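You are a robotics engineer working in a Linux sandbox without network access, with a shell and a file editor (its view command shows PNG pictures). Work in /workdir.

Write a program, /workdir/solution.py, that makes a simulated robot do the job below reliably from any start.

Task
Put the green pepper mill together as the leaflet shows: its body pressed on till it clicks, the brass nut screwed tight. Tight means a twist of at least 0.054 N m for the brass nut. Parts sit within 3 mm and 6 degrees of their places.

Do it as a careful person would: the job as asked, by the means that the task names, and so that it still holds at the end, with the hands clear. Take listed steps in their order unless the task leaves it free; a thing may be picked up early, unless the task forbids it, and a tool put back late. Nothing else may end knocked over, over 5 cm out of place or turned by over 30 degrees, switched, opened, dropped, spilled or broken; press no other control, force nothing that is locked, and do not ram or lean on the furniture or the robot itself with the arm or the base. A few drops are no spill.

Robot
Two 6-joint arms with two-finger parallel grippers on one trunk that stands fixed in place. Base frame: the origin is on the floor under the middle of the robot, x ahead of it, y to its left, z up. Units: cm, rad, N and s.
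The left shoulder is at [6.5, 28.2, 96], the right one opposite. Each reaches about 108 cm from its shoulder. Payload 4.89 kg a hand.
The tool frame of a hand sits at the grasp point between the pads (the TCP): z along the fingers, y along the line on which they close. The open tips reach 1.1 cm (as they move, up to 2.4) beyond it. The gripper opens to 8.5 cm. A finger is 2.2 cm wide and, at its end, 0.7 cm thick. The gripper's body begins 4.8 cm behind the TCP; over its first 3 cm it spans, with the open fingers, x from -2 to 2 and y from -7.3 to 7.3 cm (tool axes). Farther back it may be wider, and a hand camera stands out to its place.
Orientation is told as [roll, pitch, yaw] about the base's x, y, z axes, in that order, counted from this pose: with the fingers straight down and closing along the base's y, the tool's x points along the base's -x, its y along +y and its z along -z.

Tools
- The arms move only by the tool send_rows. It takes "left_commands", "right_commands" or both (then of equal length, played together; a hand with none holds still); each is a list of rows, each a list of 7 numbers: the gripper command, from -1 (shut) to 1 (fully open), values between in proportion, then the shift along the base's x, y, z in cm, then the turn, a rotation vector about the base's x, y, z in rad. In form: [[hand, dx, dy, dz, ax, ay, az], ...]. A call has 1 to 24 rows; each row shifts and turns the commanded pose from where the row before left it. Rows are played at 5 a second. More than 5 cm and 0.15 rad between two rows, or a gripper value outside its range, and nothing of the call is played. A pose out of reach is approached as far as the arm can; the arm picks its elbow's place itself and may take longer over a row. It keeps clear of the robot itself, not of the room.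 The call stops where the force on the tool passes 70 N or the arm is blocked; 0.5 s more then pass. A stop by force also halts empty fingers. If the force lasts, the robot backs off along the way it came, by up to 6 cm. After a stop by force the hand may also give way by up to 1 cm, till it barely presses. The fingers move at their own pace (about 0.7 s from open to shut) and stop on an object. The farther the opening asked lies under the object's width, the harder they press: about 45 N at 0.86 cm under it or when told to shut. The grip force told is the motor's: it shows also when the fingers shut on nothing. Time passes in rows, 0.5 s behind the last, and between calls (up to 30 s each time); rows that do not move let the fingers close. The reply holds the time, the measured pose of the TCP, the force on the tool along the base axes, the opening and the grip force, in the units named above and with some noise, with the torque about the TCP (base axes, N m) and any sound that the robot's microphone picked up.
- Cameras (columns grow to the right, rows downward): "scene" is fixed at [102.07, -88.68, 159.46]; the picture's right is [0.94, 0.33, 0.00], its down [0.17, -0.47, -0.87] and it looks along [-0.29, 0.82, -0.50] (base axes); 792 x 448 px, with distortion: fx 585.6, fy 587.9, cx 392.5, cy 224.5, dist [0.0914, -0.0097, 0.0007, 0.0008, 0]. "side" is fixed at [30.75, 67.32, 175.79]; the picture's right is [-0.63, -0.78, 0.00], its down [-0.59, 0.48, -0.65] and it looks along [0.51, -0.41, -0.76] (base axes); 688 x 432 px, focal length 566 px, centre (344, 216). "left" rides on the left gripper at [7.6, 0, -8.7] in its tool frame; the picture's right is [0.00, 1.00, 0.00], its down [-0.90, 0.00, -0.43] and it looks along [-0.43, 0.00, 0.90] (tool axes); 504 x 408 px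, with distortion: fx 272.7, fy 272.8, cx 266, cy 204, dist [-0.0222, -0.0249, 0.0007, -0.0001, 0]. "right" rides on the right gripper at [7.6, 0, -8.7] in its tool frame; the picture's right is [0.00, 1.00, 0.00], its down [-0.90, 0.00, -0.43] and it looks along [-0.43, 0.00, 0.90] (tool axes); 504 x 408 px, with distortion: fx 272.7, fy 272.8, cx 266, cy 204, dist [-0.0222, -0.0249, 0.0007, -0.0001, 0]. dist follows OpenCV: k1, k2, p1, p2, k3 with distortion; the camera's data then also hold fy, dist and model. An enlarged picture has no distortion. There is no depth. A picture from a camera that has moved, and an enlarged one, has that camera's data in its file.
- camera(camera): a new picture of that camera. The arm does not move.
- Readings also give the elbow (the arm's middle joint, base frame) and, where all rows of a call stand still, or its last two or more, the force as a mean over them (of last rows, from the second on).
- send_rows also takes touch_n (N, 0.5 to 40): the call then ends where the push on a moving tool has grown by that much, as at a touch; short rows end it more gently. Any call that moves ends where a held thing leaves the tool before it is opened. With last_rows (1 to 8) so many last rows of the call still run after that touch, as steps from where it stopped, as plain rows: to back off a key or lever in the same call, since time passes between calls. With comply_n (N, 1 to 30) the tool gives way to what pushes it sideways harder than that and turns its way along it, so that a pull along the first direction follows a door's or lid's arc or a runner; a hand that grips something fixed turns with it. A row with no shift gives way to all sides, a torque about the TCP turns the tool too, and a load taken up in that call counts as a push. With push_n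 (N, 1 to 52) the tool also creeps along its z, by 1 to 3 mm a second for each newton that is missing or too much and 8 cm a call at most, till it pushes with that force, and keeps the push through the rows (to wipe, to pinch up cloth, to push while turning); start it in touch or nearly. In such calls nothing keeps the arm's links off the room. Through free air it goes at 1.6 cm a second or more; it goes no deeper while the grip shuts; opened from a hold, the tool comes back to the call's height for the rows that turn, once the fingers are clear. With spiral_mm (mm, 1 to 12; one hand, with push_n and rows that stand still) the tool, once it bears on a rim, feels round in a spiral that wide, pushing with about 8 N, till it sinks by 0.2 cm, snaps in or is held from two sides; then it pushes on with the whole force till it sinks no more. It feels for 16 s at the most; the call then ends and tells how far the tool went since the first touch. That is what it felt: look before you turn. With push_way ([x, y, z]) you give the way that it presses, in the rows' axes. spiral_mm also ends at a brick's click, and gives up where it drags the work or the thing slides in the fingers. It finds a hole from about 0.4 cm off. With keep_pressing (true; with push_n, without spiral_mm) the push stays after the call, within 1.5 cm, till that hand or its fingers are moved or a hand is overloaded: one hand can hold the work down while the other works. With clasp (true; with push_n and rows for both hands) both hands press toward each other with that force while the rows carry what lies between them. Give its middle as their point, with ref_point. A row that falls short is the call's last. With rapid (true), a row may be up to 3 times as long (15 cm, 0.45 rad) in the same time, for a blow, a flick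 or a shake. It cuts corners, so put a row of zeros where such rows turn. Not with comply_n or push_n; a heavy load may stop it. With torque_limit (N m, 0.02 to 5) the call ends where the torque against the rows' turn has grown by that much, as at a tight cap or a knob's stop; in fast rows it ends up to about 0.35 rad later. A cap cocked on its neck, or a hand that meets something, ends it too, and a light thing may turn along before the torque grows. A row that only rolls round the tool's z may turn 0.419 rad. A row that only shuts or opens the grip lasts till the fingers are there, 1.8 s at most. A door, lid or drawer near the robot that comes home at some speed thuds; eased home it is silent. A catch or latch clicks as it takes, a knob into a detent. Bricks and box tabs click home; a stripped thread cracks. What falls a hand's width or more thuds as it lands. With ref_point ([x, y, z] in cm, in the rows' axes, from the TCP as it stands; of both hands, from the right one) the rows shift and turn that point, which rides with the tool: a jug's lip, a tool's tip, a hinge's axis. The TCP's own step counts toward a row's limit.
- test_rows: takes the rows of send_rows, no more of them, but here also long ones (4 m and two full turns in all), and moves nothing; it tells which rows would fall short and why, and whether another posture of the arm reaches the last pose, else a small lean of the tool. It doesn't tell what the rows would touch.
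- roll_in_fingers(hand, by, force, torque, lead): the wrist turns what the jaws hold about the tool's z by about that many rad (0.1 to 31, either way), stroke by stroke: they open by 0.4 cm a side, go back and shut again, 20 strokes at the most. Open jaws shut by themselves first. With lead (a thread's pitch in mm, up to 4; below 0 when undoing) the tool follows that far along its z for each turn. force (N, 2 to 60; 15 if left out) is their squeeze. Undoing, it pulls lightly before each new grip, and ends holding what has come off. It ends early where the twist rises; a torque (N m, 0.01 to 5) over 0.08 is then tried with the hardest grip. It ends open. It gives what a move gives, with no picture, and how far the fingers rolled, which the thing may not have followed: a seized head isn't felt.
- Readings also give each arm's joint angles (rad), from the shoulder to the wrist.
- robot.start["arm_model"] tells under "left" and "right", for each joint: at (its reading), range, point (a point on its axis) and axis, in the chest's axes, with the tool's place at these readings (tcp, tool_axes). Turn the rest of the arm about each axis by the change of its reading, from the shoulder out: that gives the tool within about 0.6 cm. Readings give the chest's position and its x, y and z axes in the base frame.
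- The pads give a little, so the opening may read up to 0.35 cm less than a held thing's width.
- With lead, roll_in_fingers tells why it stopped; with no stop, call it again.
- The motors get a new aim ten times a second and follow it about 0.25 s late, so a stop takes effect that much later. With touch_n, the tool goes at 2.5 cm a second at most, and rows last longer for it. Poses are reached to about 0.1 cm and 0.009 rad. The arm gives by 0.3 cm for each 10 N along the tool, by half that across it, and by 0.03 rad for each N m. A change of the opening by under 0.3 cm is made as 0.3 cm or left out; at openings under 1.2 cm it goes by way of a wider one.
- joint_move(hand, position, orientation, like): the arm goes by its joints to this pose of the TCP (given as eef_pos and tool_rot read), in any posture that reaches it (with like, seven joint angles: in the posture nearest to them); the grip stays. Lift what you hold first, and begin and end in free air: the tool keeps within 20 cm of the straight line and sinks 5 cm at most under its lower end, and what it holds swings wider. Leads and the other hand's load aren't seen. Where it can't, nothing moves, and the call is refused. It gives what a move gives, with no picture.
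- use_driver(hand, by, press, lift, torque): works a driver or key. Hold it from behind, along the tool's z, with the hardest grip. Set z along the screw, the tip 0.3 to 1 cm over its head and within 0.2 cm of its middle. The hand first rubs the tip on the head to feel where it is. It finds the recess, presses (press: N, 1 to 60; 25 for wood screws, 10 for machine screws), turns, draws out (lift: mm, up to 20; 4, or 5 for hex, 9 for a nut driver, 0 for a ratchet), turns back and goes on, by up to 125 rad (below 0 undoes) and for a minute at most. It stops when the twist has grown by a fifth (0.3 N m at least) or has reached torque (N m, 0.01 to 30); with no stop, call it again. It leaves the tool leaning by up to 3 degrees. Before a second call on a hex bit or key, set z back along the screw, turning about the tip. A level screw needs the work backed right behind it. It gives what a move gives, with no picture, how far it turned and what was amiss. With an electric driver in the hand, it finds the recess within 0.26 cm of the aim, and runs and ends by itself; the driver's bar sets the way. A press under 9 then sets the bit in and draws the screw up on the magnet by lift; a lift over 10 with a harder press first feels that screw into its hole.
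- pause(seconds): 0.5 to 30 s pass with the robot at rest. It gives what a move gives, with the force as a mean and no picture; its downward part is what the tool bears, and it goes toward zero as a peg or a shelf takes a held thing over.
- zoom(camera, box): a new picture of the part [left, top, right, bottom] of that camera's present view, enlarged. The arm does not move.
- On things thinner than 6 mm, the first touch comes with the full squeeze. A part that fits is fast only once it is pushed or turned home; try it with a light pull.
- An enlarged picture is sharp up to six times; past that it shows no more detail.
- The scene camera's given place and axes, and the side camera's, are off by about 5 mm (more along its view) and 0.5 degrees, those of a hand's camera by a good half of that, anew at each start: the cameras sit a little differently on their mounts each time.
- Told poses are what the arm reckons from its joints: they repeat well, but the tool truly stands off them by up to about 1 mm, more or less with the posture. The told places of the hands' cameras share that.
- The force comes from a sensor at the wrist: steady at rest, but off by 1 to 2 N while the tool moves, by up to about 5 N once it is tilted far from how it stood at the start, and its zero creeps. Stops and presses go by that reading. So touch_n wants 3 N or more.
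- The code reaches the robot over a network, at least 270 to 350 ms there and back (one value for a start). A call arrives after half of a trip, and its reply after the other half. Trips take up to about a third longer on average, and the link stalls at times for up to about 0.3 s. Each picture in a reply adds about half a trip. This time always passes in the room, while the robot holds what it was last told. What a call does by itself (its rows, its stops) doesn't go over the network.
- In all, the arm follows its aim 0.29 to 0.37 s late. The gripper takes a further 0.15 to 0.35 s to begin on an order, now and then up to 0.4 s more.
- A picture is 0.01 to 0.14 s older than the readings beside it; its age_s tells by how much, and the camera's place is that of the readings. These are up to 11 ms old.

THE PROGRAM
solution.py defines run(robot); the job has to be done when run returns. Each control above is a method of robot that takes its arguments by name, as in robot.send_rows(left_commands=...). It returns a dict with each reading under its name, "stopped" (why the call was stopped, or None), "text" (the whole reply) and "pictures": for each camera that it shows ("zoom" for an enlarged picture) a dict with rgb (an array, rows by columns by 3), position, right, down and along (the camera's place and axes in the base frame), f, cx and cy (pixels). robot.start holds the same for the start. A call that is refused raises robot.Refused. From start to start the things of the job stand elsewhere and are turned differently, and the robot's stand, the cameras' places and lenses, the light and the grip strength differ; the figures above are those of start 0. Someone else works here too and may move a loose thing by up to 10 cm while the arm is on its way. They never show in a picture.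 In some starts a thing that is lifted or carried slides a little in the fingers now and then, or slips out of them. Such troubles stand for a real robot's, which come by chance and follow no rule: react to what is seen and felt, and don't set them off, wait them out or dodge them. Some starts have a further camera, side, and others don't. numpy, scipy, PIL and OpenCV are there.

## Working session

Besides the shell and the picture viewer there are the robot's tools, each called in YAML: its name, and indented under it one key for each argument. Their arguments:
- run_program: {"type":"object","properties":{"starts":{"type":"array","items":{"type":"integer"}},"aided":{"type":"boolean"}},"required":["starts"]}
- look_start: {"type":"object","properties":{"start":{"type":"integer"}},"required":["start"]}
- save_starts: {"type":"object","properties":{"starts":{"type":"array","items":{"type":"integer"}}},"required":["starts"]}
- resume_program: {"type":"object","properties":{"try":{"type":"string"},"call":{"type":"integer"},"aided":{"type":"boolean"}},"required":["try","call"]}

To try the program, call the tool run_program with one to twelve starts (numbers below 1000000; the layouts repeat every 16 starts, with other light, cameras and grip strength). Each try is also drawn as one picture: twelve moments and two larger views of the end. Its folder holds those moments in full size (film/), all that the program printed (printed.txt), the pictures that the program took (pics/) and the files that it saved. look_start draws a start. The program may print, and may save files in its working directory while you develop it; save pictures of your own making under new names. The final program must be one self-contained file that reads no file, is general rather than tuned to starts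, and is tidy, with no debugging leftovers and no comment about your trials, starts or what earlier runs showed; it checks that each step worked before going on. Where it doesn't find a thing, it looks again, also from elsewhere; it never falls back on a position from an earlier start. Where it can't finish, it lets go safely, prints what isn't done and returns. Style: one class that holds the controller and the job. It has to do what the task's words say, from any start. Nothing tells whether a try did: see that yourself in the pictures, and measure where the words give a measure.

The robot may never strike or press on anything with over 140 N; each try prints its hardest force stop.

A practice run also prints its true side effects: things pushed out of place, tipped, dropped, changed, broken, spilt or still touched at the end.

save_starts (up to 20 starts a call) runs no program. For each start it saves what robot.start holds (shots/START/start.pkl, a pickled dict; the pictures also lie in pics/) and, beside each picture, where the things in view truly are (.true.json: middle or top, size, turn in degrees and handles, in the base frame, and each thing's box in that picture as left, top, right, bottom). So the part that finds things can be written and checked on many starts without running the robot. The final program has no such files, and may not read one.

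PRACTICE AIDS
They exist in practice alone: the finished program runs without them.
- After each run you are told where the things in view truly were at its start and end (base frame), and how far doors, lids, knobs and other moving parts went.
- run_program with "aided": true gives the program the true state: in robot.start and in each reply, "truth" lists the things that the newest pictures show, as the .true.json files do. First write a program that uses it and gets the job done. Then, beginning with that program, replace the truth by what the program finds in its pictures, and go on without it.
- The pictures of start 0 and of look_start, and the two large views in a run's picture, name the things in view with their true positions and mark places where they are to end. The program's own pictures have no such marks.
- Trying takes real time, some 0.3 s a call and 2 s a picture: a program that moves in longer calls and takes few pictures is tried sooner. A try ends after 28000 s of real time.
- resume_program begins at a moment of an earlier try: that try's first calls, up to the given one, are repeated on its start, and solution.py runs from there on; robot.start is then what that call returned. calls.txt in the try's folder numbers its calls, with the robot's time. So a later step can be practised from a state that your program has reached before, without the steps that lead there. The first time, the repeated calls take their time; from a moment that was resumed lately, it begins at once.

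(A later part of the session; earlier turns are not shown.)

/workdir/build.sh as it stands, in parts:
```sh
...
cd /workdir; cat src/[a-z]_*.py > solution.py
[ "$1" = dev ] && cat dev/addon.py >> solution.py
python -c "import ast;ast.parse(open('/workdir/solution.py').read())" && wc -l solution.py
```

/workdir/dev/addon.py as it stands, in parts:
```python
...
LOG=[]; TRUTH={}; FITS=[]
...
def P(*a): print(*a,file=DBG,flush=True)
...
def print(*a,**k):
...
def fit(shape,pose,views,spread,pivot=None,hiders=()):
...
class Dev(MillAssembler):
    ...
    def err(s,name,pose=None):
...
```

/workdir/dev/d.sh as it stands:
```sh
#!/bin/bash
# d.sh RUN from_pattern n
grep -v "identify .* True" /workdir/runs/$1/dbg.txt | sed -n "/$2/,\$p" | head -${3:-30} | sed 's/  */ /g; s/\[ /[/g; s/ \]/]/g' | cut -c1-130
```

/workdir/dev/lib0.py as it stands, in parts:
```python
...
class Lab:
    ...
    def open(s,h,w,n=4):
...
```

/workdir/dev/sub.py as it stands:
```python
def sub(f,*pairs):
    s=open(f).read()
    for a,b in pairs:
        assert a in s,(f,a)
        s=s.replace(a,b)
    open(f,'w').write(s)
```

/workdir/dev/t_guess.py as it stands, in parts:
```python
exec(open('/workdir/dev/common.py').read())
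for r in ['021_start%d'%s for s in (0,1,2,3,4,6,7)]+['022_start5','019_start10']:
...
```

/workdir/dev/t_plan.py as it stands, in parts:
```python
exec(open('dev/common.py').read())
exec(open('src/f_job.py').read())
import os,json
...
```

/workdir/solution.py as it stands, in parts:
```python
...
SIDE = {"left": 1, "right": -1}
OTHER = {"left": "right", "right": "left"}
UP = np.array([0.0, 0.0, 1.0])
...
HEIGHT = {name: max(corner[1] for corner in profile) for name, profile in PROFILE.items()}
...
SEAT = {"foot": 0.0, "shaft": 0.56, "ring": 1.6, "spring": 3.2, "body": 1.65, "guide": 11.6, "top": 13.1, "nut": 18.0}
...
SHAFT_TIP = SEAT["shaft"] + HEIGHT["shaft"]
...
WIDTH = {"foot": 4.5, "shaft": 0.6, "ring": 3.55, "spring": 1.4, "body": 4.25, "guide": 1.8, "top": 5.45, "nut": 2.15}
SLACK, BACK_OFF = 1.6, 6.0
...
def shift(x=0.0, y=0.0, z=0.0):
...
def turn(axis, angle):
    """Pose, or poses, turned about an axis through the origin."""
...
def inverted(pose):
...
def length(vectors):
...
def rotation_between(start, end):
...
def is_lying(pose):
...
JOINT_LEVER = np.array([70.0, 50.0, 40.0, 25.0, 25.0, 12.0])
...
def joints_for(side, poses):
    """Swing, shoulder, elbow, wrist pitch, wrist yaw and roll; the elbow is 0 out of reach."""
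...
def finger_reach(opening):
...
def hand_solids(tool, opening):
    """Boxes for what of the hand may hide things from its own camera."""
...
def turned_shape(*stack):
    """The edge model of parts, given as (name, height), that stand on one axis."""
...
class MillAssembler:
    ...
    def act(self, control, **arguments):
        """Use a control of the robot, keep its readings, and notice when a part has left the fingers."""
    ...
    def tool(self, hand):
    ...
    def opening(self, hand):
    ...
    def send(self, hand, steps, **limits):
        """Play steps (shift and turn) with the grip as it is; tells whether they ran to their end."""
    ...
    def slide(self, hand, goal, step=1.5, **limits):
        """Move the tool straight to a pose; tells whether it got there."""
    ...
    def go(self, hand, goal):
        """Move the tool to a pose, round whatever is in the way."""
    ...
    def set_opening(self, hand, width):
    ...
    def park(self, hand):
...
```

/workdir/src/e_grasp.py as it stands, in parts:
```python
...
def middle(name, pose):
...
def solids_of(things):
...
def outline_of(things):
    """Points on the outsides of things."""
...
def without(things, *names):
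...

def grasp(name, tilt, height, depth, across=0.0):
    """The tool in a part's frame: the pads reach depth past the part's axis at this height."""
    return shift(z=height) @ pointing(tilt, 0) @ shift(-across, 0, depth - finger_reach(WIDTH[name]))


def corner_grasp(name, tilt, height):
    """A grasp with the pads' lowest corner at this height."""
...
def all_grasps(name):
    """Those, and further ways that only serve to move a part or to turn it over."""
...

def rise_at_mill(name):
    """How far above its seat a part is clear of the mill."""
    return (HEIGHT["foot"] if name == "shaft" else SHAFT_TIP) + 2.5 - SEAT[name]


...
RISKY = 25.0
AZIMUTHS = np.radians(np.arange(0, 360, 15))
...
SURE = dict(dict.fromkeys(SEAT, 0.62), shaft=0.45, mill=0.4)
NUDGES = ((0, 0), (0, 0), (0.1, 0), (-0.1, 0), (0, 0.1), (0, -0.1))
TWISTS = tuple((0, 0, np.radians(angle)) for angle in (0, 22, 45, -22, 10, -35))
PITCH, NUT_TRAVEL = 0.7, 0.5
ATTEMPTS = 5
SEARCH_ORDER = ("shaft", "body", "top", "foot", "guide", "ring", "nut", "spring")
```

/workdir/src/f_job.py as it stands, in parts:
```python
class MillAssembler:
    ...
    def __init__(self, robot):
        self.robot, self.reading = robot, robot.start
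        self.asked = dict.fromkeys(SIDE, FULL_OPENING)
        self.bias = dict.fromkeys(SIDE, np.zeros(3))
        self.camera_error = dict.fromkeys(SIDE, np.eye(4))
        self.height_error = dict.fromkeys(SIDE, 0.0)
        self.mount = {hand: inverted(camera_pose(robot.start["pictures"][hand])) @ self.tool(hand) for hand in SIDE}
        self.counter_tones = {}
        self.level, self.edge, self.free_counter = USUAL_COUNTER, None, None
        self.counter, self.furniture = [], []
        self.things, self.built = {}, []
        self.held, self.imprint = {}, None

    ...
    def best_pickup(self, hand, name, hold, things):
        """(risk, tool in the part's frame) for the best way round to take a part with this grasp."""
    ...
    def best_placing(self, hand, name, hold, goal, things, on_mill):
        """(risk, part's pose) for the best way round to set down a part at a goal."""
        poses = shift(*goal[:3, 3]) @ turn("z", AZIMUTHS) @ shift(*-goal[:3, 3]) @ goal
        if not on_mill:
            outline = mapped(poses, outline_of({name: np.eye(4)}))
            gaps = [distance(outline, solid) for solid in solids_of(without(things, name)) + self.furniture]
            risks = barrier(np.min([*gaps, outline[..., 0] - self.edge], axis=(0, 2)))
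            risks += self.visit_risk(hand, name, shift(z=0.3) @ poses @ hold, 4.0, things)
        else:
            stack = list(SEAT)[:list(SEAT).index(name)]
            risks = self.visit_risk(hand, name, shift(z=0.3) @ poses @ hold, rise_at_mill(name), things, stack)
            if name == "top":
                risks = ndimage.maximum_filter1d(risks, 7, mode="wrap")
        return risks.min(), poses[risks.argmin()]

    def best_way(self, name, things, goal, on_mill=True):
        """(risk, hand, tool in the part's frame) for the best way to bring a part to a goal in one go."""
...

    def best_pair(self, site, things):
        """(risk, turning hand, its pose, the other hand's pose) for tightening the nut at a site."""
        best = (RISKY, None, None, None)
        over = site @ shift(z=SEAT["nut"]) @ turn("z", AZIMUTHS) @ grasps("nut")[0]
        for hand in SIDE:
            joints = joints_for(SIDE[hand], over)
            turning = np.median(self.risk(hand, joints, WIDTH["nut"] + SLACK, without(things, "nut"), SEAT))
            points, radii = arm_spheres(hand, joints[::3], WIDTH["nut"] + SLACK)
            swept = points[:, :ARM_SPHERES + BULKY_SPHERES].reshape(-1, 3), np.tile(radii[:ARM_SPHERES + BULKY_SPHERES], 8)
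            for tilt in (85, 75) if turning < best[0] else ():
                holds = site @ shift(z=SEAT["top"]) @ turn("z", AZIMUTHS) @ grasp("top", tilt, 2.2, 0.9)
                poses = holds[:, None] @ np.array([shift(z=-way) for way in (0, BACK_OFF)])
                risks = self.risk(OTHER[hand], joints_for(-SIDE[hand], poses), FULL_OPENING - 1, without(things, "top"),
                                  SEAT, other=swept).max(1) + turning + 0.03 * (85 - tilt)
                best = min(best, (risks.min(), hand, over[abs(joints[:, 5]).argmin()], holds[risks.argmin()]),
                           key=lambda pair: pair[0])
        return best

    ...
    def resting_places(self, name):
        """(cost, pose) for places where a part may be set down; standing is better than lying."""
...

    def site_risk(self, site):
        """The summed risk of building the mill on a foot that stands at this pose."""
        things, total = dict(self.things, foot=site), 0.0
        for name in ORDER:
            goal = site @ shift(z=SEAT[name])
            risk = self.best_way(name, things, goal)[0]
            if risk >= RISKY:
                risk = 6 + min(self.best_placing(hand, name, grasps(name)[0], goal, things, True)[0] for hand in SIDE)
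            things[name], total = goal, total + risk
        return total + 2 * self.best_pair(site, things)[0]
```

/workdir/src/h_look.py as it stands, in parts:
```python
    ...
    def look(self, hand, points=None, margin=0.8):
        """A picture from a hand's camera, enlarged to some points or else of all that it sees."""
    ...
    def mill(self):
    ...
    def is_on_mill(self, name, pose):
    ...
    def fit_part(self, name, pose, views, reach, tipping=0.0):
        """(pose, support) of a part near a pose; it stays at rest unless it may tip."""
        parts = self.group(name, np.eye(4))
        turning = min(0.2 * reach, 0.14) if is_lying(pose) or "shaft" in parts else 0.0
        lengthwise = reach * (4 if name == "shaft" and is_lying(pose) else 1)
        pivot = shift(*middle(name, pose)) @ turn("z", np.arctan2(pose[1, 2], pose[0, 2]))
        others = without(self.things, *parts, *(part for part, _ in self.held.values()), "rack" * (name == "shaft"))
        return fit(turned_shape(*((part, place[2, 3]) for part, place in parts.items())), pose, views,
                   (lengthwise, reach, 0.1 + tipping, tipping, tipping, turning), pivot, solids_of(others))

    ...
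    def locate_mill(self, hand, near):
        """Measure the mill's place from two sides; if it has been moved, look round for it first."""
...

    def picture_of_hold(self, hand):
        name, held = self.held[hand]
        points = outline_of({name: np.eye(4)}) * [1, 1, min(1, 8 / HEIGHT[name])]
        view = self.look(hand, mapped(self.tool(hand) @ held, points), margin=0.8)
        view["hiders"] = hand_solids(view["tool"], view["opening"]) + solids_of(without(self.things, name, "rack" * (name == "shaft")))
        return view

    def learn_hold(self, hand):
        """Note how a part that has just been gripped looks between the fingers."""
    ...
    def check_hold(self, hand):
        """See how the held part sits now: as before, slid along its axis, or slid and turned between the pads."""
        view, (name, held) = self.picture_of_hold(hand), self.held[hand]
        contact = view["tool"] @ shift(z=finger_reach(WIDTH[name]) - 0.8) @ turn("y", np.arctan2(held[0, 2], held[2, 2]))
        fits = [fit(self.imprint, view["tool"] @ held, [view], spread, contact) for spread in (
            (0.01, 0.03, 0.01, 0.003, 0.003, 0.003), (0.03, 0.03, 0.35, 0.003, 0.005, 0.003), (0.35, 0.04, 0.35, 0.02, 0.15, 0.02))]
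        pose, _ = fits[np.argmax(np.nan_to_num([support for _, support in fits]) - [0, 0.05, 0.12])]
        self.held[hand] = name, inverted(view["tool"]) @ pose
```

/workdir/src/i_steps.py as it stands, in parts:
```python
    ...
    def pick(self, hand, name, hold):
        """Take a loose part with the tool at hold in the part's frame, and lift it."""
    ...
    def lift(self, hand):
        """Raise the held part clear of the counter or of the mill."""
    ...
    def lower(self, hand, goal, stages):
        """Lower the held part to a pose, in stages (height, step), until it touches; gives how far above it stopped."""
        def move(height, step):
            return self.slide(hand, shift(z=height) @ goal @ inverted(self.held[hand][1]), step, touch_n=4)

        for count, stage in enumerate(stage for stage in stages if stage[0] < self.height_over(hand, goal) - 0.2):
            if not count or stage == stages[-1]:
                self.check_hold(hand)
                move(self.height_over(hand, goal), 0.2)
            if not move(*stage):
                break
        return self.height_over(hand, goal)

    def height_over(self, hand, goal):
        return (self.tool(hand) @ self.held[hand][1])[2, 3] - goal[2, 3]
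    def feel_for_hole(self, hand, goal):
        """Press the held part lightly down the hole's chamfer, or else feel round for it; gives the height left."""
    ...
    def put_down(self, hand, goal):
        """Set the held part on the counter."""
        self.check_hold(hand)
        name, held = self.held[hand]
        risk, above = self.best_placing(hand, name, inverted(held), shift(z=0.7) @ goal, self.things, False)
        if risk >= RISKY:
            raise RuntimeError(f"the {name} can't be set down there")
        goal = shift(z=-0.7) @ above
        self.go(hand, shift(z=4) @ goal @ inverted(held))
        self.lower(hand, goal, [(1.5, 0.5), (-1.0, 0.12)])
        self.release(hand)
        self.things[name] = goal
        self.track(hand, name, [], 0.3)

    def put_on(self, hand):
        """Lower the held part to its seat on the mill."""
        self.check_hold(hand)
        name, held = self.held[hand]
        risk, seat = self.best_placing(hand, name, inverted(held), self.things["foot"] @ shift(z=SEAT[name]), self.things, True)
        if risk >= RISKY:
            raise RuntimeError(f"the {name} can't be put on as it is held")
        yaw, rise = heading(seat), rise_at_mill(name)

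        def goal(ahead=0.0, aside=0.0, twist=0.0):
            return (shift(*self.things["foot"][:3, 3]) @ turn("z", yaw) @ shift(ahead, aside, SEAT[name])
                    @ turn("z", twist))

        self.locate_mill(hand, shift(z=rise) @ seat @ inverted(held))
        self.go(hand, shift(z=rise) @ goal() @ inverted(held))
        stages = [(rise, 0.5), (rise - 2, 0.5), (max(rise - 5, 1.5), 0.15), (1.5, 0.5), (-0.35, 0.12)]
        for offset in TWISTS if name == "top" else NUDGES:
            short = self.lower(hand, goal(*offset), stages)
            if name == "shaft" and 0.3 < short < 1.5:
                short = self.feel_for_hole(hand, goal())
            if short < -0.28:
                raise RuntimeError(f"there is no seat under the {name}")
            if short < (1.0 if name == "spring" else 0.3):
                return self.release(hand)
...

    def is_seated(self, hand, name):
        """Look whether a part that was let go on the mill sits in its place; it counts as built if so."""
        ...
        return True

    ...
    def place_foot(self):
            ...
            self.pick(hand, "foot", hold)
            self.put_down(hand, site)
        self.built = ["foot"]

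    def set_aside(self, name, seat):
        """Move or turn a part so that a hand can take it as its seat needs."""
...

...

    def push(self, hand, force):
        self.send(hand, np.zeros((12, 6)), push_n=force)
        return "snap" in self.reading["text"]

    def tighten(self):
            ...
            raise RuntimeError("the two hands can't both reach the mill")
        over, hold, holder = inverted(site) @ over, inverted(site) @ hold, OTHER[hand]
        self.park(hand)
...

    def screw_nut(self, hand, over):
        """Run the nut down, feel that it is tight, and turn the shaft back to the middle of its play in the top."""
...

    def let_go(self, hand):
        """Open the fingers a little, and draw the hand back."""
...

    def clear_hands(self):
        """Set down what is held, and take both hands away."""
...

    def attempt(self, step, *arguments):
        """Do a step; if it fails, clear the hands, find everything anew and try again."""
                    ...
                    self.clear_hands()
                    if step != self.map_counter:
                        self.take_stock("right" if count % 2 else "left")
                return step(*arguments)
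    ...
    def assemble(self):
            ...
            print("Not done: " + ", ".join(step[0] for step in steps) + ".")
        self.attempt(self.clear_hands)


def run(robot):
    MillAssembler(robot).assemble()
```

```bash
cd /workdir && cat > /tmp/e.py <<'E'
import sys; sys.path.insert(0,'/workdir/dev')
from sub import sub
sub('src/e_grasp.py',
("PITCH, NUT_TRAVEL = 0.7, 0.5\n","PRESS_OPENING, PRESS_RISE = 3.3, 8.0\nPITCH, NUT_TRAVEL, NUT_RISE = 0.7, 0.5, 4.0\nSQUARE_PLAY, GRIP_GIVE = 0.22, 1.15\n"),
("def grasp(name, tilt,",'''def apart_from(things, name, pose):
    """The things that a part at this pose has to stay out of: the shaft may stand in its rack."""
    return without(things, name, "rack") if name == "shaft" and not is_lying(pose) else without(things, name)


def grasp(name, tilt,'''))
sub('src/f_job.py',
("self.things, self.built = {}, []\n","self.things, self.built, self.planned_risk = {}, [], 0.0\n"),
("for solid in solids_of(without(things, name)) + self.furniture]\n            risks = barrier","for solid in solids_of(apart_from(things, name, goal)) + self.furniture]\n            risks = barrier"),
('''            turning = np.median(self.risk(hand, joints, WIDTH["nut"] + SLACK, without(things, "nut"), SEAT))
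''','''            postures = np.array([joints, joints_for(SIDE[hand], shift(z=NUT_RISE) @ over)])
            turning = np.median(self.risk(hand, postures, WIDTH["nut"] + SLACK, without(things, "nut"), SEAT).max(0))
'''),
('''    def best_pair(self''','''    def best_press(self, site, things):
        """(risk, hand, its pose) for pressing on the body's rim at a site."""
        best, others = (RISKY, None, None), without(things, "foot", "shaft", "ring", "spring", "body")
        for tilt, hand in itertools.product((0, 15, 28), SIDE):
            poses = site @ shift(z=SEAT["body"]) @ turn("z", AZIMUTHS) @ corner_grasp("body", tilt, HEIGHT["body"])
            joints = joints_for(SIDE[hand], np.array([poses, shift(z=PRESS_RISE) @ poses]))
            travel = length((joints[1] - joints_for(SIDE[hand], self.tool(hand))) * JOINT_LEVER)
            risks = self.risk(hand, joints, PRESS_OPENING, others).max(0) + 0.004 * travel + 0.08 * tilt
            best = min(best, (risks.min(), hand, poses[risks.argmin()]), key=lambda way: way[0])
        return best

    def best_pair(self'''),
('''    def site_risk(self''','''    def best_move(self, part, name):
        """(cost, hand, tool in the part's frame, goal) for moving a part so that the named one can reach its seat."""
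        pickups = [(*self.best_pickup(hand, part, hold, self.things), hand) for hold in all_grasps(part) for hand in SIDE]
        pickups = sorted((way for way in pickups if way[0] < RISKY), key=lambda way: way[0])[:12]
        best, seat = (np.inf, None, None, None), self.things["foot"] @ shift(z=SEAT[name])
        for cost, goal in self.resting_places(part) if pickups else ():
            cost += 2 * self.best_way(name, dict(self.things, **{part: goal}), seat)[0]
            for risk, hold, hand in pickups:
                if cost + risk < best[0]:
                    placing = self.best_placing(hand, part, hold, goal, self.things, False)[0]
                    if placing < RISKY:
                        best = min(best, (cost + risk + placing, hand, hold, goal), key=lambda way: way[0])
        return best

    def site_risk(self'''),
("return total + 2 * self.best_pair(site, things)[0]","return total + self.best_press(site, things)[0] + 2 * self.best_pair(site, things)[0]"),
)
sub('src/h_look.py',
('''        others = without(self.things, *parts, *(part for part, _ in self.held.values()), "rack" * (name == "shaft"))
''','''        others = without(apart_from(self.things, name, pose), *parts, *(part for part, _ in self.held.values()))
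'''),
('''    def picture_of_hold(self, hand):''','''    def picture_of_hold(self, hand, margin=0.8):'''),
('''points), margin=0.8)
        view["hiders"] = hand_solids(view["tool"], view["opening"]) + solids_of(without(self.things, name, "rack" * (name == "shaft")))
''','''points), margin)
        others = apart_from(self.things, name, view["tool"] @ held)
        view["hiders"] = hand_solids(view["tool"], view["opening"]) + solids_of(others)
'''),
('''        contact = view["tool"] @ shift(z=finger_reach(WIDTH[name]) - 0.8) @ turn("y", np.arctan2(held[0, 2], held[2, 2]))
        fits = [fit(self.imprint, view["tool"] @ held, [view], spread, contact) for spread in (
            (0.01, 0.03, 0.01, 0.003, 0.003, 0.003), (0.03, 0.03, 0.35, 0.003, 0.005, 0.003), (0.35, 0.04, 0.35, 0.02, 0.15, 0.02))]
        pose, _ = fits[np.argmax(np.nan_to_num([support for _, support in fits]) - [0, 0.05, 0.12])]
        self.held[hand] = name, inverted(view["tool"]) @ pose
''','''        fits = [fit(self.imprint, view["tool"] @ held, [view], spread, view["tool"] @ contact(name, held))
                for spread in (KEPT, SLID, SWUNG)]
        pose, support = fits[np.argmax(np.nan_to_num([support for _, support in fits]) - [0, 0.05, 0.12])]
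        self.held[hand] = name, inverted(view["tool"]) @ pose
        if not support > 0.58:
            self.find_hold(hand)

    def find_hold(self, hand):
        """Search a wider picture for a held part that has slid or swung far."""
        view, (name, held) = self.picture_of_hold(hand, 3.5), self.held[hand]
        pose, pivot = view["tool"] @ held, view["tool"] @ contact(name, held)
        guesses = [(pivot @ turn("y", angle) @ inverted(pivot) @ pose, SWUNG) for angle in (0, 0.35, -0.35, 0.7, -0.7)]
        guesses += [(shift(*far * way) @ pose, spread) for far in (0.8, 1.6, 2.4, 3.2) for way, spread in
                    ((pose[:3, 2], SLID), (-pose[:3, 2], SLID), (-UP, SWUNG))]
        fits = [fit(turned_shape((name, 0.0)), guess, [view], spread, pivot) for guess, spread in [(pose, KEPT), *guesses]]
        handicaps = [0] + [0.05 if spread == SLID else 0.1 for _, spread in guesses]
        pose, _ = fits[np.argmax(np.nan_to_num([support for _, support in fits]) - handicaps)]
        self.held[hand] = name, inverted(view["tool"]) @ pose
        self.learn_hold(hand)
'''))
sub('src/e_grasp.py',
('''def rise_at_mill''','''def contact(name, held):
    """The frame, in the tool's, where the pads touch a held part; its z lies along the part."""
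    return shift(z=finger_reach(WIDTH[name]) - 0.8) @ turn("y", np.arctan2(held[0, 2], held[2, 2]))


def rise_at_mill'''),
("NUDGES =","KEPT, SLID, SWUNG = ((0.01, 0.03, 0.01, 0.003, 0.003, 0.003), (0.03, 0.03, 0.35, 0.003, 0.005, 0.003),\n                     (0.35, 0.04, 0.35, 0.02, 0.15, 0.02))\nNUDGES ="))
s=open('src/i_steps.py').read()
def between(a,b):
    i=s.index(a); return s[i:s.index(b,i)]
sub('src/i_steps.py',
('''                break
        return self.height_over(hand, goal)
''','''                break
        if self.held[hand][0] == "shaft" and not is_lying(goal) and 0.3 < self.height_over(hand, goal) < 1.5:
            return self.feel_for_hole(hand, goal)
        return self.height_over(hand, goal)
'''),
('''            if name == "shaft" and 0.3 < short < 1.5:
                short = self.feel_for_hole(hand, goal())
''',''),
('''        self.lower(hand, goal, [(1.5, 0.5), (-1.0, 0.12)])
''','''        short = self.lower(hand, goal, [(1.5, 0.5), (-1.0, 0.12)])
        if abs(short) > (0.45 if name == "shaft" else 0.95):
            raise RuntimeError(f"the {name} didn't come to rest where it should")
'''),
('''        self.go(hand, shift(z=rise) @ goal() @ inverted(held))
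''','''        if name == "shaft" and self.site_risk(shift(*self.things["foot"][:3, 3])) > self.planned_risk + RISKY:
            raise RuntimeError("the foot stands badly now")
        self.go(hand, shift(z=rise) @ goal() @ inverted(held))
'''),
('''            self.put_down(hand, site)
        self.built = ["foot"]
''','''            self.put_down(hand, site)
        self.built, self.planned_risk = ["foot"], self.site_risk(shift(*self.things["foot"][:3, 3]))
'''),
(between("    def set_aside","    def push(self"),'''    def make_way(self, name):
        """Move or turn a part, or else a neighbour of it or of the mill, so that it can be brought to its seat."""
        def remoteness(part):
            gaps = [length(middle(part, self.things[part]) - middle(other, self.things[other])) for other in (name, "foot")]
            return min(gaps[0], gaps[1] + 3)

        best = (np.inf,)
        for rank, part in enumerate(sorted(without(self.things, "rack", *self.built), key=remoteness)[:4]):
            if best[0] > RISKY:
                cost, *move = self.best_move(part, name)
                best = min(best, (cost + 4 * rank, part, *move), key=lambda way: way[0])
        if np.isinf(best[0]):
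            raise RuntimeError(f"no hand can get at the {name}")
        _, part, hand, hold, goal = best
        self.pick(hand, part, hold)
        self.put_down(hand, goal)

    def add(self, name):
        """Bring a part to its seat on the mill."""
        if self.is_on_mill(name, self.things[name]):
            hand = max(SIDE, key=lambda hand: self.tool(hand)[0, 3])
            self.locate_mill(hand, self.tool(hand))
            if self.is_seated(hand, name):
                return
        elif name == "shaft" and self.site_risk(shift(*self.things["foot"][:3, 3])) > self.planned_risk + 10:
            self.place_foot()
        for moves_left in (3, 2, 1, 0):
            _, hand, hold = self.best_way(name, self.things, self.things["foot"] @ shift(z=SEAT[name]))
            if hand:
                break
            if not moves_left:
                raise RuntimeError(f"the {name} can't be brought to the mill")
            self.make_way(name)
        self.pick(hand, name, hold)
        try:
            self.put_on(hand)
        except RuntimeError as trouble:
            if hand not in self.held:
                raise
            print(f"Trouble: {trouble}.")
            self.lift(hand)
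            self.find_hold(hand)
            self.put_on(hand)
        if not self.is_seated(hand, name):
            raise RuntimeError(f"the {name} doesn't sit right")

    def press_body(self):
        """Press on the body's rim with two fingertips until it clicks."""
        site = shift(*self.things["foot"][:3, 3])
        _, hand, pose = self.best_press(site, self.things)
        if not hand:
            raise RuntimeError("no hand can press the body")
        self.park(OTHER[hand])
        self.set_opening(hand, PRESS_OPENING)
        self.locate_mill(hand, shift(z=PRESS_RISE) @ pose)
        pose = shift(*self.things["foot"][:3, 3]) @ inverted(site) @ pose
        self.go(hand, shift(z=PRESS_RISE) @ pose)
        self.slide(hand, shift(z=0.7) @ pose, 0.5, touch_n=5)
        self.slide(hand, shift(z=-0.5) @ pose, 0.12, touch_n=4)
        on_rim = -0.45 < self.tool(hand)[2, 3] - pose[2, 3] < 0.6
        clicked = on_rim and any(self.push(hand, force) for force in (32, 42))
        self.slide(hand, shift(z=PRESS_RISE) @ pose)
        if not clicked:
            raise RuntimeError("the body didn't click")

'''),
("push_n=force)","push_n=force, push_way=[0, 0, -1])"),
(between("    def screw_nut","    def let_go"),'''    def find_nut(self, hand, over, heights):
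        """Measure the nut's place from these heights over it, with the fingers open."""
        views, nut = [], self.things["nut"]
        for height in heights:
            self.slide(hand, shift(*nut[:3, 3] + height * UP) @ over, 0.5, touch_n=5)
            views.append(self.look(hand, outline_of({"nut": nut})))
            nut, _ = fit(turned_shape(("nut", 0.0)), nut, views, (0.2, 0.2, 0.25, 0, 0, 0))
        self.things["nut"] = nut

    def screw_nut(self, hand, over):
        """Run the nut down, feel that it is tight, and turn the shaft back to the middle of its play in the top."""
        self.go(hand, shift(*self.things["nut"][:3, 3] + NUT_RISE * UP) @ over)
        self.find_nut(hand, over, (NUT_RISE, 0.3))
        self.slide(hand, shift(*self.things["nut"][:3, 3]) @ over)
        if not any("twist" in str(self.act("roll_in_fingers", hand=hand, by=31.0, force=15, torque=0.08, lead=PITCH)["stopped"])
                   for _ in range(6)):
            raise RuntimeError("the nut turns without getting tight")
        self.set_opening(hand, 0.0)
        if abs(self.opening(hand) - WIDTH["nut"]) > 0.45:
            raise RuntimeError("the fingers didn't get the nut")
        slack = self.twist(hand, 0.0)
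        torques = (self.twist(hand, -0.06) - slack for _ in range(12))
        torque = next((torque for torque in torques if torque > 0.1), None)
        if torque is None:
            raise RuntimeError("the nut doesn't feel tight")
        self.twist(hand, GRIP_GIVE * min(torque, 0.16) + SQUARE_PLAY)
        self.set_opening(hand, WIDTH["nut"] + SLACK)
        self.things["nut"] = shift(z=-NUT_TRAVEL) @ self.things["nut"]
        self.find_nut(hand, shift(*over[:3, 3]) @ shift(*-self.tool(hand)[:3, 3]) @ self.tool(hand), (0.3, NUT_RISE))

    def twist(self, hand, angle):
        """Turn the tool about the vertical; gives the torque on it after that."""
        count = 1 + int(abs(angle) / 0.1)
        self.send(hand, [[0, 0, 0, 0, 0, angle / count]] * count + [[0] * 6] * 4)
        return self.reading[hand + "_torque"][2]

'''),
("over, hold, holder = inverted(site) @ over,","over, hold, holder = shift(z=-SEAT[\"nut\"]) @ inverted(site) @ over,"),
(between("    def clear_hands","    def attempt"),'''    def put_away(self, hand):
        """Set the held part down: back where it was, or else on a free spot."""
        self.lift(hand)
        self.check_hold(hand)
        name, held = self.held[hand]
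        places = self.resting_places(name)
        if name in self.things and not self.is_on_mill(name, self.things[name]):
            places.append((0.0, self.things[name]))
        costs = [cost + self.best_placing(hand, name, inverted(held), shift(z=0.7) @ goal, self.things, False)[0]
                 for cost, goal in places]
        for k in np.argsort(costs)[:3]:
            try:
                return self.put_down(hand, places[k][1])
            except RuntimeError:
                if hand not in self.held:
                    return
                self.lift(hand)
        raise RuntimeError(f"the {name} can't be set down")

    def clear_hands(self):
        """Set down what is held, and take both hands away."""
        for hand in sorted(SIDE, key=lambda hand: -self.tool(hand)[2, 3]):
            if hand in self.held:
                self.put_away(hand)
            elif self.tool(hand)[2, 3] < self.level + SHAFT_TIP + 4:
                self.let_go(hand)
        for hand in SIDE:
            self.park(hand)

    def give_up(self):
        """Lower whatever is still held until it rests on something, and let go of it."""
        for hand in list(self.held):
            del self.held[hand]
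            self.slide(hand, shift(z=self.level - self.tool(hand)[2, 3]) @ self.tool(hand), 0.5, touch_n=4)
            self.let_go(hand)

'''),
('''        self.attempt(self.clear_hands)
''','''        try:
            self.attempt(self.clear_hands)
        except RuntimeError:
            self.give_up()
'''),
('''                    if step != self.map_counter:
''','''                    if step not in (self.map_counter, self.clear_hands):
'''),
)
sub('dev/addon.py',
('''    def is_seated(s''','''    def find_hold(s,hand):
        del FITS[:]; b=s.held[hand][1]; r=super().find_hold(hand); n,a=s.held[hand]
        P('    FINDHOLD',f'#{len(LOG)-2}',np.array(FITS),middle(n,a)-middle(n,b),f'{np.degrees(length(rotation_between(a,b))):.1f}',s.err(n,s.tool(hand)@a)); return r
    def find_nut(s,hand,over,h):
        del FITS[:]; super().find_nut(hand,over,h); P('    nut',np.array(FITS),s.things['nut'][:3,3]-s.things['foot'][:3,3],s.err('nut'))
    def place_foot(s):
        super().place_foot(); P('    site',s.things['foot'][:3,3],f'risk {s.planned_risk:.1f} edge {s.edge}')
    def is_seated(s'''))
E
python /tmp/e.py && ./build.sh dev && python -c "import ast;ast.parse(open('solution.py').read())" && cat build.sh
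```

```text
1738 solution.py
#!/bin/bash
cd /workdir; cat src/[a-z]_*.py > solution.py
[ "$1" = dev ] && cat dev/addon.py >> solution.py
python -c "import ast;ast.parse(open('/workdir/solution.py').read())" && wc -l solution.py
```

```bash
cd /workdir && python - <<'E'
import sys; sys.path.insert(0,'dev')
from sub import sub
sub('src/i_steps.py',("self.find_nut(hand, shift(*over[:3, 3]) @ shift(*-self.tool(hand)[:3, 3]) @ self.tool(hand), (0.3, NUT_RISE))","self.find_nut(hand, over, (0.3, NUT_RISE))"))
E
./build.sh dev
```

```text
1738 solution.py
```

run_program:
  starts: [1,4,5,6,7,8]
  aided: true

```text
start 1: the program ran to its end; ended at 734 s after 305 calls; force stops 0; side effects: none; picture: runs/027_start1/film.png
truly, at the start (base frame, cm): mill foot middle [71.3, 0.0, 91.3], turned -156.0 degrees; mill shaft middle [75.5, -10.0, 99.7], turned -90.0 degrees; grinding ring middle [73.6, -17.8, 90.9], turned -76.0 degrees; mill spring middle [64.6, -3.7, 91.2], turned -131.0 degrees; shaft guide middle [61.8, -9.8, 91.3], turned 154.0 degrees; green mill top middle [72.0, 11.0, 92.2], turned -32.0 degrees; green mill body middle [56.5, 17.5, 92.7], turned -53.0 degrees; brass nut middle [60.1, -16.7, 90.8], turned -128.0 degrees; dish cloth middle [66.7, -33.2, 90.1], its own corners [[54.6, -20.8, 90.3], [54.1, -44.5, 90.1], [78.0, -45.1, 90.1], [78.5, -21.4, 90.1]], 100% lying open; shaft rack middle [75.5, -10.0, 90.9], turned -90.0 degrees; leaflet middle [65.2, 46.9, 103.3], turned -88.0 degrees
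truly, at the end (base frame, cm): mill foot middle [71.3, 0.0, 91.3], turned -156.0 degrees; mill shaft middle [71.2, -0.1, 99.6], turned -74.0 degrees; grinding ring middle [71.3, -0.1, 92.5], turned -136.0 degrees; mill spring middle [71.2, -0.1, 94.4], turned -120.0 degrees; shaft guide middle [71.3, -0.1, 102.9], turned 157.0 degrees; green mill top middle [71.3, -0.1, 105.3], turned 107.0 degrees; green mill body middle [71.3, 0.0, 97.2], turned 151.0 degrees; brass nut middle [71.2, -0.1, 108.3], turned -108.0 degrees; leaflet middle [66.2, 46.6, 103.3], turned -86.0 degrees; dish cloth middle [66.7, -33.2, 90.1], its own corners [[54.6, -20.8, 90.3], [54.1, -44.5, 90.1], [78.0, -45.1, 90.1], [78.5, -21.4, 90.1]], 100% lying open
truly, parts that move: salt mill nut turns from 0 (shut) to 180 (open) degrees: 0 at the start, 0 to 0 on the way, 0 at the end; salt mill head turns from 0 (shut) to 360 (open) degrees: 0 at the start, 0 to 0 on the way, 0 at the end; kitchen scale tare button slides from 0 (shut) to 2 (open) mm: -0 at the start, -0 to -0 on the way, -0 at the end; kettle switch turns from 0 (shut) to 14 (open) degrees: 0 at the start, 0 to 0 on the way, 0 at the end

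start 4: the program ran to its end; ended at 519 s after 304 calls; force stops 0; side effects: none; picture: runs/027_start4/film.png
truly, at the start (base frame, cm): mill foot middle [82.7, 0.9, 91.3], turned 141.0 degrees; mill shaft middle [82.0, -15.8, 99.7], turned -126.0 degrees; grinding ring middle [80.2, -7.2, 90.9], turned 165.0 degrees; mill spring middle [83.5, 8.2, 91.2], turned -85.0 degrees; shaft guide middle [70.9, 17.3, 91.3], turned 174.0 degrees; green mill top middle [72.0, -12.0, 92.2], turned -112.0 degrees; green mill body middle [84.6, 15.1, 92.7], turned -169.0 degrees; brass nut middle [73.1, 4.2, 90.8], turned -156.0 degrees; shaft rack middle [82.0, -15.8, 90.9], turned -126.0 degrees; dish cloth middle [81.7, -33.2, 90.1], its own corners [[69.6, -20.8, 90.3], [69.1, -44.4, 90.1], [93.0, -45.1, 90.1], [93.5, -21.4, 90.1]], 100% lying open; leaflet middle [83.0, 44.0, 103.3], turned -90.0 degrees
truly, at the end (base frame, cm): mill foot middle [74.6, -4.9, 91.3], turned 103.0 degrees; mill shaft middle [74.6, -4.9, 99.6], turned -165.0 degrees; grinding ring middle [74.6, -5.0, 92.5], turned 134.0 degrees; mill spring middle [74.7, -4.9, 94.4], turned 174.0 degrees; shaft guide middle [70.9, 17.3, 91.3], turned 174.0 degrees; green mill top middle [72.0, -12.0, 92.2], turned -112.0 degrees; green mill body middle [84.9, 11.7, 92.7], turned -76.0 degrees; brass nut middle [73.1, 4.2, 90.8], turned -156.0 degrees; shaft rack middle [81.9, -15.8, 90.9], turned -126.0 degrees; dish cloth middle [81.7, -33.2, 90.1], its own corners [[69.6, -20.8, 90.3], [69.1, -44.4, 90.1], [93.0, -45.1, 90.1], [93.5, -21.4, 90.1]], 100% lying open
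truly, parts that move: salt mill head turns from 0 (shut) to 360 (open) degrees: 0 at the start, 0 to 0 on the way, 0 at the end; salt mill nut turns from 0 (shut) to 180 (open) degrees: 0 at the start, 0 to 0 on the way, 0 at the end
Trouble: the body can't be seen.
Trouble: the foot slipped out of the fingers.
Trouble: the ring stays 0.8 cm above its seat.
CRASH

start 5: the program ran to its end; ended at 788 s after 345 calls; force stops 0; side effects: none; picture: runs/027_start5/film.png
truly, at the start (base frame, cm): mill foot middle [71.5, -4.8, 91.3], turned 35.0 degrees; mill shaft middle [72.2, -25.5, 99.7], turned -103.0 degrees; grinding ring middle [73.2, -16.5, 90.9], turned -54.0 degrees; mill spring middle [62.6, -2.3, 91.2], turned 59.0 degrees; shaft guide middle [62.4, -18.2, 91.3], turned 137.0 degrees; green mill top middle [57.0, -3.1, 92.2], turned -80.0 degrees; green mill body middle [71.9, 6.0, 95.6], turned -101.0 degrees; brass nut middle [61.8, -25.2, 90.8], turned 106.0 degrees; leaflet middle [66.2, 32.8, 103.3], turned -89.0 degrees; salt mill nut middle [93.0, 29.0, 108.4], turned to 0.0 degrees (shut 0.0, open 180.0); salt mill head middle [93.0, 29.0, 105.2], turned to 0.0 degrees (shut 0.0, open 360.0); shaft rack middle [72.2, -25.5, 90.9], turned -103.0 degrees
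truly, at the end (base frame, cm): mill foot middle [74.6, -8.5, 91.3], turned -10.0 degrees; mill shaft middle [74.6, -8.6, 99.6], turned -80.0 degrees; grinding ring middle [74.6, -8.6, 92.5], turned -98.0 degrees; mill spring middle [74.5, -8.6, 94.4], turned -22.0 degrees; shaft guide middle [74.6, -8.5, 102.9], turned 5.0 degrees; green mill top middle [74.6, -8.6, 105.3], turned -78.0 degrees; green mill body middle [74.6, -8.5, 97.2], turned -145.0 degrees; brass nut middle [74.6, -8.6, 108.3], turned 131.0 degrees; leaflet middle [66.2, 32.8, 103.3], turned -89.0 degrees
truly, parts that move: salt mill nut turns from 0 (shut) to 180 (open) degrees: 0 at the start, 0 to 0 on the way, 0 at the end; salt mill head turns from 0 (shut) to 360 (open) degrees: 0 at the start, 0 to 0 on the way, 0 at the end; kitchen scale tare button slides from 0 (shut) to 2 (open) mm: -0 at the start, -0 to -0 on the way, -0 at the end; kettle switch turns from 0 (shut) to 14 (open) degrees: 0 at the start, 0 to 0 on the way, 0 at the end

start 6: the program ran to its end; ended at 772 s after 343 calls; force stops 0; side effects: none; picture: runs/027_start6/film.png
truly, at the start (base frame, cm): mill foot middle [72.0, 0.1, 91.3], turned 135.0 degrees; mill shaft middle [80.1, -12.1, 99.7], turned -83.0 degrees; grinding ring middle [68.9, -13.5, 90.9], turned -106.0 degrees; mill spring middle [65.0, 3.1, 91.2], turned -152.0 degrees; shaft guide middle [63.2, -7.1, 91.3], turned 58.0 degrees; green mill top middle [69.9, 9.9, 92.2], turned -93.0 degrees; green mill body middle [77.8, 14.2, 92.7], turned 89.0 degrees; brass nut middle [63.1, 16.4, 90.8], turned -13.0 degrees; leaflet middle [73.0, 44.0, 103.3], turned -90.0 degrees; dish cloth middle [71.7, -33.2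, 90.1], its own corners [[59.6, -20.8, 90.3], [59.1, -44.5, 90.1], [83.0, -45.1, 90.1], [83.5, -21.4, 90.1]], 100% lying open; shaft rack middle [80.1, -12.1, 90.9], turned -83.0 degrees
truly, at the end (base frame, cm): mill foot middle [72.0, 0.1, 91.3], turned 135.0 degrees; mill shaft middle [72.0, 0.1, 99.6], turned -82.0 degrees; grinding ring middle [72.0, 0.0, 92.5], turned -121.0 degrees; mill spring middle [72.0, 0.1, 94.4], turned -175.0 degrees; shaft guide middle [72.0, 0.1, 102.9], turned 81.0 degrees; green mill top middle [71.9, 0.1, 105.3], turned -81.0 degrees; green mill body middle [72.0, 0.1, 97.2], turned -167.0 degrees; brass nut middle [72.0, 0.1, 108.3], turned -50.0 degrees
truly, parts that move: salt mill nut turns from 0 (shut) to 180 (open) degrees: 0 at the start, 0 to 0 on the way, 0 at the end; salt mill head turns from 0 (shut) to 360 (open) degrees: 0 at the start, 0 to 0 on the way, 0 at the end; kettle switch turns from 0 (shut) to 14 (open) degrees: 0 at the start, 0 to 0 on the way, 0 at the end; kitchen scale tare button slides from 0 (shut) to 2 (open) mm: -0 at the start, -0 to -0 on the way, -0 at the end
Trouble: the spring can't be put on as it is held.

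start 7: the program ran to its end; ended at 748 s after 315 calls; force stops 0; side effects: none; picture: runs/027_start7/film.png
truly, at the start (base frame, cm): mill foot middle [76.4, 5.6, 91.3], turned -88.0 degrees; mill shaft middle [78.6, -4.8, 99.7], turned -103.0 degrees; grinding ring middle [70.1, -6.2, 90.9], turned -165.0 degrees; mill spring middle [71.2, -1.2, 91.2], turned -157.0 degrees; shaft guide middle [63.6, 0.4, 91.3], turned 133.0 degrees; green mill top middle [70.6, 16.2, 92.2], turned 166.0 degrees; green mill body middle [80.0, 14.0, 95.6], turned -90.0 degrees; brass nut middle [65.2, -18.6, 90.8], turned 117.0 degrees; dish cloth middle [71.7, -33.2, 90.1], its own corners [[59.6, -20.8, 90.3], [59.1, -44.5, 90.1], [83.0, -45.1, 90.1], [83.5, -21.4, 90.1]], 100% lying open; leaflet middle [71.0, 44.6, 103.3], turned -86.0 degrees; shaft rack middle [78.6, -4.8, 90.9], turned -103.0 degrees
truly, at the end (base frame, cm): mill foot middle [76.4, 5.6, 91.3], turned -88.0 degrees; mill shaft middle [76.4, 5.6, 99.6], turned -101.0 degrees; grinding ring middle [76.4, 5.5, 92.5], turned -134.0 degrees; mill spring middle [76.3, 5.6, 94.4], turned -135.0 degrees; shaft guide middle [76.4, 5.6, 102.9], turned 134.0 degrees; green mill top middle [76.4, 5.6, 105.3], turned -101.0 degrees; green mill body middle [76.4, 5.6, 97.2], turned -61.0 degrees; brass nut middle [76.4, 5.6, 108.3], turned 119.0 degrees
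truly, parts that move: salt mill nut turns from 0 (shut) to 180 (open) degrees: 0 at the start, 0 to 0 on the way, 0 at the end; salt mill head turns from 0 (shut) to 360 (open) degrees: 0 at the start, 0 to 0 on the way, 0 at the end; kitchen scale tare button slides from 0 (shut) to 2 (open) mm: -0 at the start, -0 to -0 on the way, -0 at the end

start 8: the program ran to its end; ended at 719 s after 310 calls; force stops 0; side effects: none; picture: runs/027_start8/film.png
truly, at the start (base frame, cm): mill foot middle [71.6, -1.1, 91.3], turned -163.0 degrees; mill shaft middle [73.1, -16.7, 99.7], turned -56.0 degrees; grinding ring middle [60.9, -20.9, 90.9], turned 143.0 degrees; mill spring middle [64.0, 3.8, 91.2], turned -34.0 degrees; shaft guide middle [57.7, 12.9, 91.3], turned -180.0 degrees; green mill top middle [65.8, 11.7, 92.2], turned 38.0 degrees; green mill body middle [74.4, 10.5, 95.6], turned -88.0 degrees; brass nut middle [64.1, -9.6, 90.8], turned -144.0 degrees; leaflet middle [66.6, 38.8, 103.3], turned -87.0 degrees; salt mill nut middle [93.0, 34.0, 108.4], turned to 0.0 degrees (shut 0.0, open 180.0); salt mill head middle [93.0, 34.0, 105.2], turned to 0.0 degrees (shut 0.0, open 360.0); shaft rack middle [73.1, -16.7, 90.9], turned -56.0 degrees; dish cloth middle [66.7, -38.2, 90.1], its own corners [[54.6, -25.8, 90.3], [54.1, -49.5, 90.1], [78.0, -50.1, 90.1], [78.5, -26.4, 90.1]], 100% lying open; salt mill middle [93.0, 34.0, 96.3], turned -90.0 degrees; frying pan middle [96.0, 6.0, 94.3], turned -102.0 degrees
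truly, at the end (base frame, cm): mill foot middle [71.6, -1.1, 91.3], turned -163.0 degrees; mill shaft middle [71.7, -1.2, 99.6], turned -70.0 degrees; grinding ring middle [71.6, -1.2, 92.5], turned 156.0 degrees; mill spring middle [71.6, -1.3, 94.4], turned -31.0 degrees; shaft guide middle [71.7, -1.2, 102.9], turned 108.0 degrees; green mill top middle [71.7, -1.1, 105.3], turned 111.0 degrees; green mill body middle [71.6, -1.1, 97.2], turned -58.0 degrees; brass nut middle [71.7, -1.2, 108.3], turned -153.0 degrees; leaflet middle [69.4, 43.9, 103.3], turned -79.0 degrees
truly, parts that move: salt mill nut turns from 0 (shut) to 180 (open) degrees: 0 at the start, 0 to 0 on the way, 0 at the end; salt mill head turns from 0 (shut) to 360 (open) degrees: 0 at the start, 0 to 0 on the way, 0 at the end; kettle switch turns from 0 (shut) to 14 (open) degrees: 0 at the start, 0 to 0 on the way, 0 at the end; kitchen scale tare button slides from 0 (shut) to 2 (open) mm: -0 at the start, -0 to -0 on the way, -0 at the end
```

```bash
cd /workdir && head -12 runs/027_start4/dbg.txt | cut -c1-150; dev/d.sh 027_start4 "== add ring" 70 | grep -v "track"; grep -h "  nut \|site \|FINDHOLD" runs/027_start*/dbg.txt | sed 's/  */ /g' | cut -c1-170; grep -h "stopped" runs/027_start[18]/dbg.txt
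```

```text
[0|0] == map_counter
[26|49] identify shaft True #12+1 [0.52 0.5  0.49] err[-0.13  0.15  0.07] lean 0/0
[30|49] identify body False #13+4 [0.27 0.13 0.13] true [84.6, 15.1, 92.7]
[31|49] identify top True #17+1 [0.68 0.28] err[ 0.02  0.02 -0.05] lean 0/0
[32|49] identify foot True #18+1 [0.72 0.35] err[-0.07  0.06 -0.02] lean 0/0
[33|49] identify guide True #19+1 [0.72 0.47] err[-0.12 -0.03  0.02] lean 0/0
[34|49] identify ring True #20+1 [0.85 0.45] err[-0.02  0.05  0.01] lean 0/0
[35|49] identify nut True #21+1 [0.72 0.68] err[-0.09 -0.01  0.07] lean 0/0
[36|49] identify spring True #22+1 [0.72 0.72] err[-0.06  0.03 -0.02] lean 0/0
[51|84] identify body False #28+3 [0.18 0.17 0.15] true [84.6, 15.1, 92.7]
Trouble: the body can't be seen.
[76|132] identify shaft True #43+1 [0.53] err[-0.17  0.17  0.11] lean 0/0
[170|285] == add ring
[170|285] pick ring right tilt 42 world 42 [80.76 -8.01 93.5]
 opening 3.48 32.8
 hold #93 [0.9 0.9 0.9] [0. 0. 0.] 0.0 err[0.09 -0.02 -0.07] lean 0/0
 hold #96 [0.87 0.87 0.87] [0. -0. 0.] 0.0 err[0.17 -0.06 -0.11] lean 0/0
 hold #97 [0.92 0.92 0.92] [0. -0. 0.] 0.0 err[0.17 -0.06 -0.15] lean 0/0
 [199|339] lowered, short 0.72 [-0.8, -0.3, 2.1] [74.77 -5.07 91.56]
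 hold #98 [0.9 0.91 0.91] [0. 0. 0.] 0.0 err[0.1 -0.09 -0.05] lean 0/1
 [203|344] lowered, short 0.72 [0.7, -1.1, 2.6] [74.77 -5.07 91.56]
 hold #99 [0.91 0.91 0.91] [-0. 0. -0.] 0.0 err[0.17 -0.03 -0.07] lean 0/0
 [207|349] lowered, short 0.86 [-0.3, -0.9, 3.1] [74.86 -5.12 91.56]
 hold #100 [0.93 0.93 0.93] [-0. -0. -0.] 0.0 err[0.17 -0.02 -0.08] lean 0/0
 [211|355] lowered, short 0.71 [1.2, -0.5, 1.5] [74.68 -5.02 91.56]
 hold #101 [0.92 0.92 0.92] [0. -0. 0.] 0.0 err[0.2 -0.01 -0.09] lean 0/1
 [215|361] lowered, short 0.70 [0.4, -1.4, 2.5] [74.82 -4.98 91.56]
 hold #102 [0.9 0.9 0.9] [-0. -0. -0.] 0.0 err[0.12 -0.09 -0.1] lean 0/0
 [219|366] lowered, short 0.76 [1.0, -0.5, 3.7] [74.72 -5.15 91.56]
Trouble: the ring stays 0.8 cm above its seat.
 FINDHOLD #103 [0.75 0.76 0.37 0.75 0.37 0.19 0.75 0.75 0.76 0.43 0.1 0.13 0.43 0.1 0.28 0.43 0.13 0.15 0.78] [-0. 0.01 -0.] 0.1 e
 hold #105 [0.88 0.88 0.87] [-0. 0. 0.] 0.0 err[0.16 -0.1 -0.08] lean 0/1
 hold #108 [0.14 0.46 0.81] SLID [0.07 0. 0.15] 3.1 err[0.2 -0.02 -0.1] lean 3/3
 hold #109 [0.9 0.9 0.9] [0. -0. 0.] 0.0 err[0.16 0. -0.13] lean 0/0
 [239|404] lowered, short 0.77 [-0.2, -0.6, 2.0] [74.78 -5.05 91.51]
 hold #110 [0.89 0.89 0.89] [0. 0. 0.] 0.0 err[0.16 0. -0.13] lean 0/0
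 [243|410] lowered, short -0.03 [0.0, -0.9, 3.2] [74.78 -5.05 91.51]
 [246|414] seated ring True #111 [0.96] err[0.18 -0.05 -0.09] lean 0/0
[246|414] == add spring
[246|414] pick spring right tilt 50 world 50 [84.02 6.91 93.08]
 opening 1.47 32.5
 hold #116 [0.68 0.79 0.83] SLID [-0.24 -0.01 -0.21] 0.0 err[0.12 -0.14 0.27] lean 0/0
 hold #119 [0.73 0.79 0.74] SLID [-0.28 0.01 -0.23] 0.0 err[0.04 -0.12 0.61] lean 0/2
 hold #120 [0.89 nan nan] [-0. -0.03 -0.] 0.0 err[0.11 -0.16 0.64] lean 0/2
 [276|469] lowered, short 0.72 [-0.1, -0.8, 1.0] [74.77 -5.06 93.14]
 [279|472] seated spring True #121 [0.71] err[0.07 -0.16 -0.06] lean 0/0
[279|472] == add body
[279|472] pick body left tilt 50 world 41 [83.7 14.76 93.17]
 opening 4.17 32.6
 hold #126 [0.95 0.95 0.95] [0. -0. 0.] 0.0 err[-0.01 -0.05 -0.02] lean 92/91
 stopped send_rows stopped in row 6 (left hand): the held thing left the tool; the commanded pose is now the measured one
Traceback (most recent call last):
 File "solution.py", line 1736, in run
 try: job.assemble()
 ~~~~~~~~~~~~^^
 File "solution.py", line 1641, in assemble
 self.attempt(*steps[0][1:])
 ~~~~~~~~~~~~^^^^^^^^^^^^^^^
 File "solution.py", line 1732, in attempt
 P(s.T(),'==',step.__name__,*a); r=super().attempt(step,*a)
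 ~~~~~~~~~~~~~~~^^^^^^^^^
 File "solution.py", line 1627, in attempt
 return step(*arguments)
 File "solution.py", line 1487, in add
 self.put_on(hand)
```

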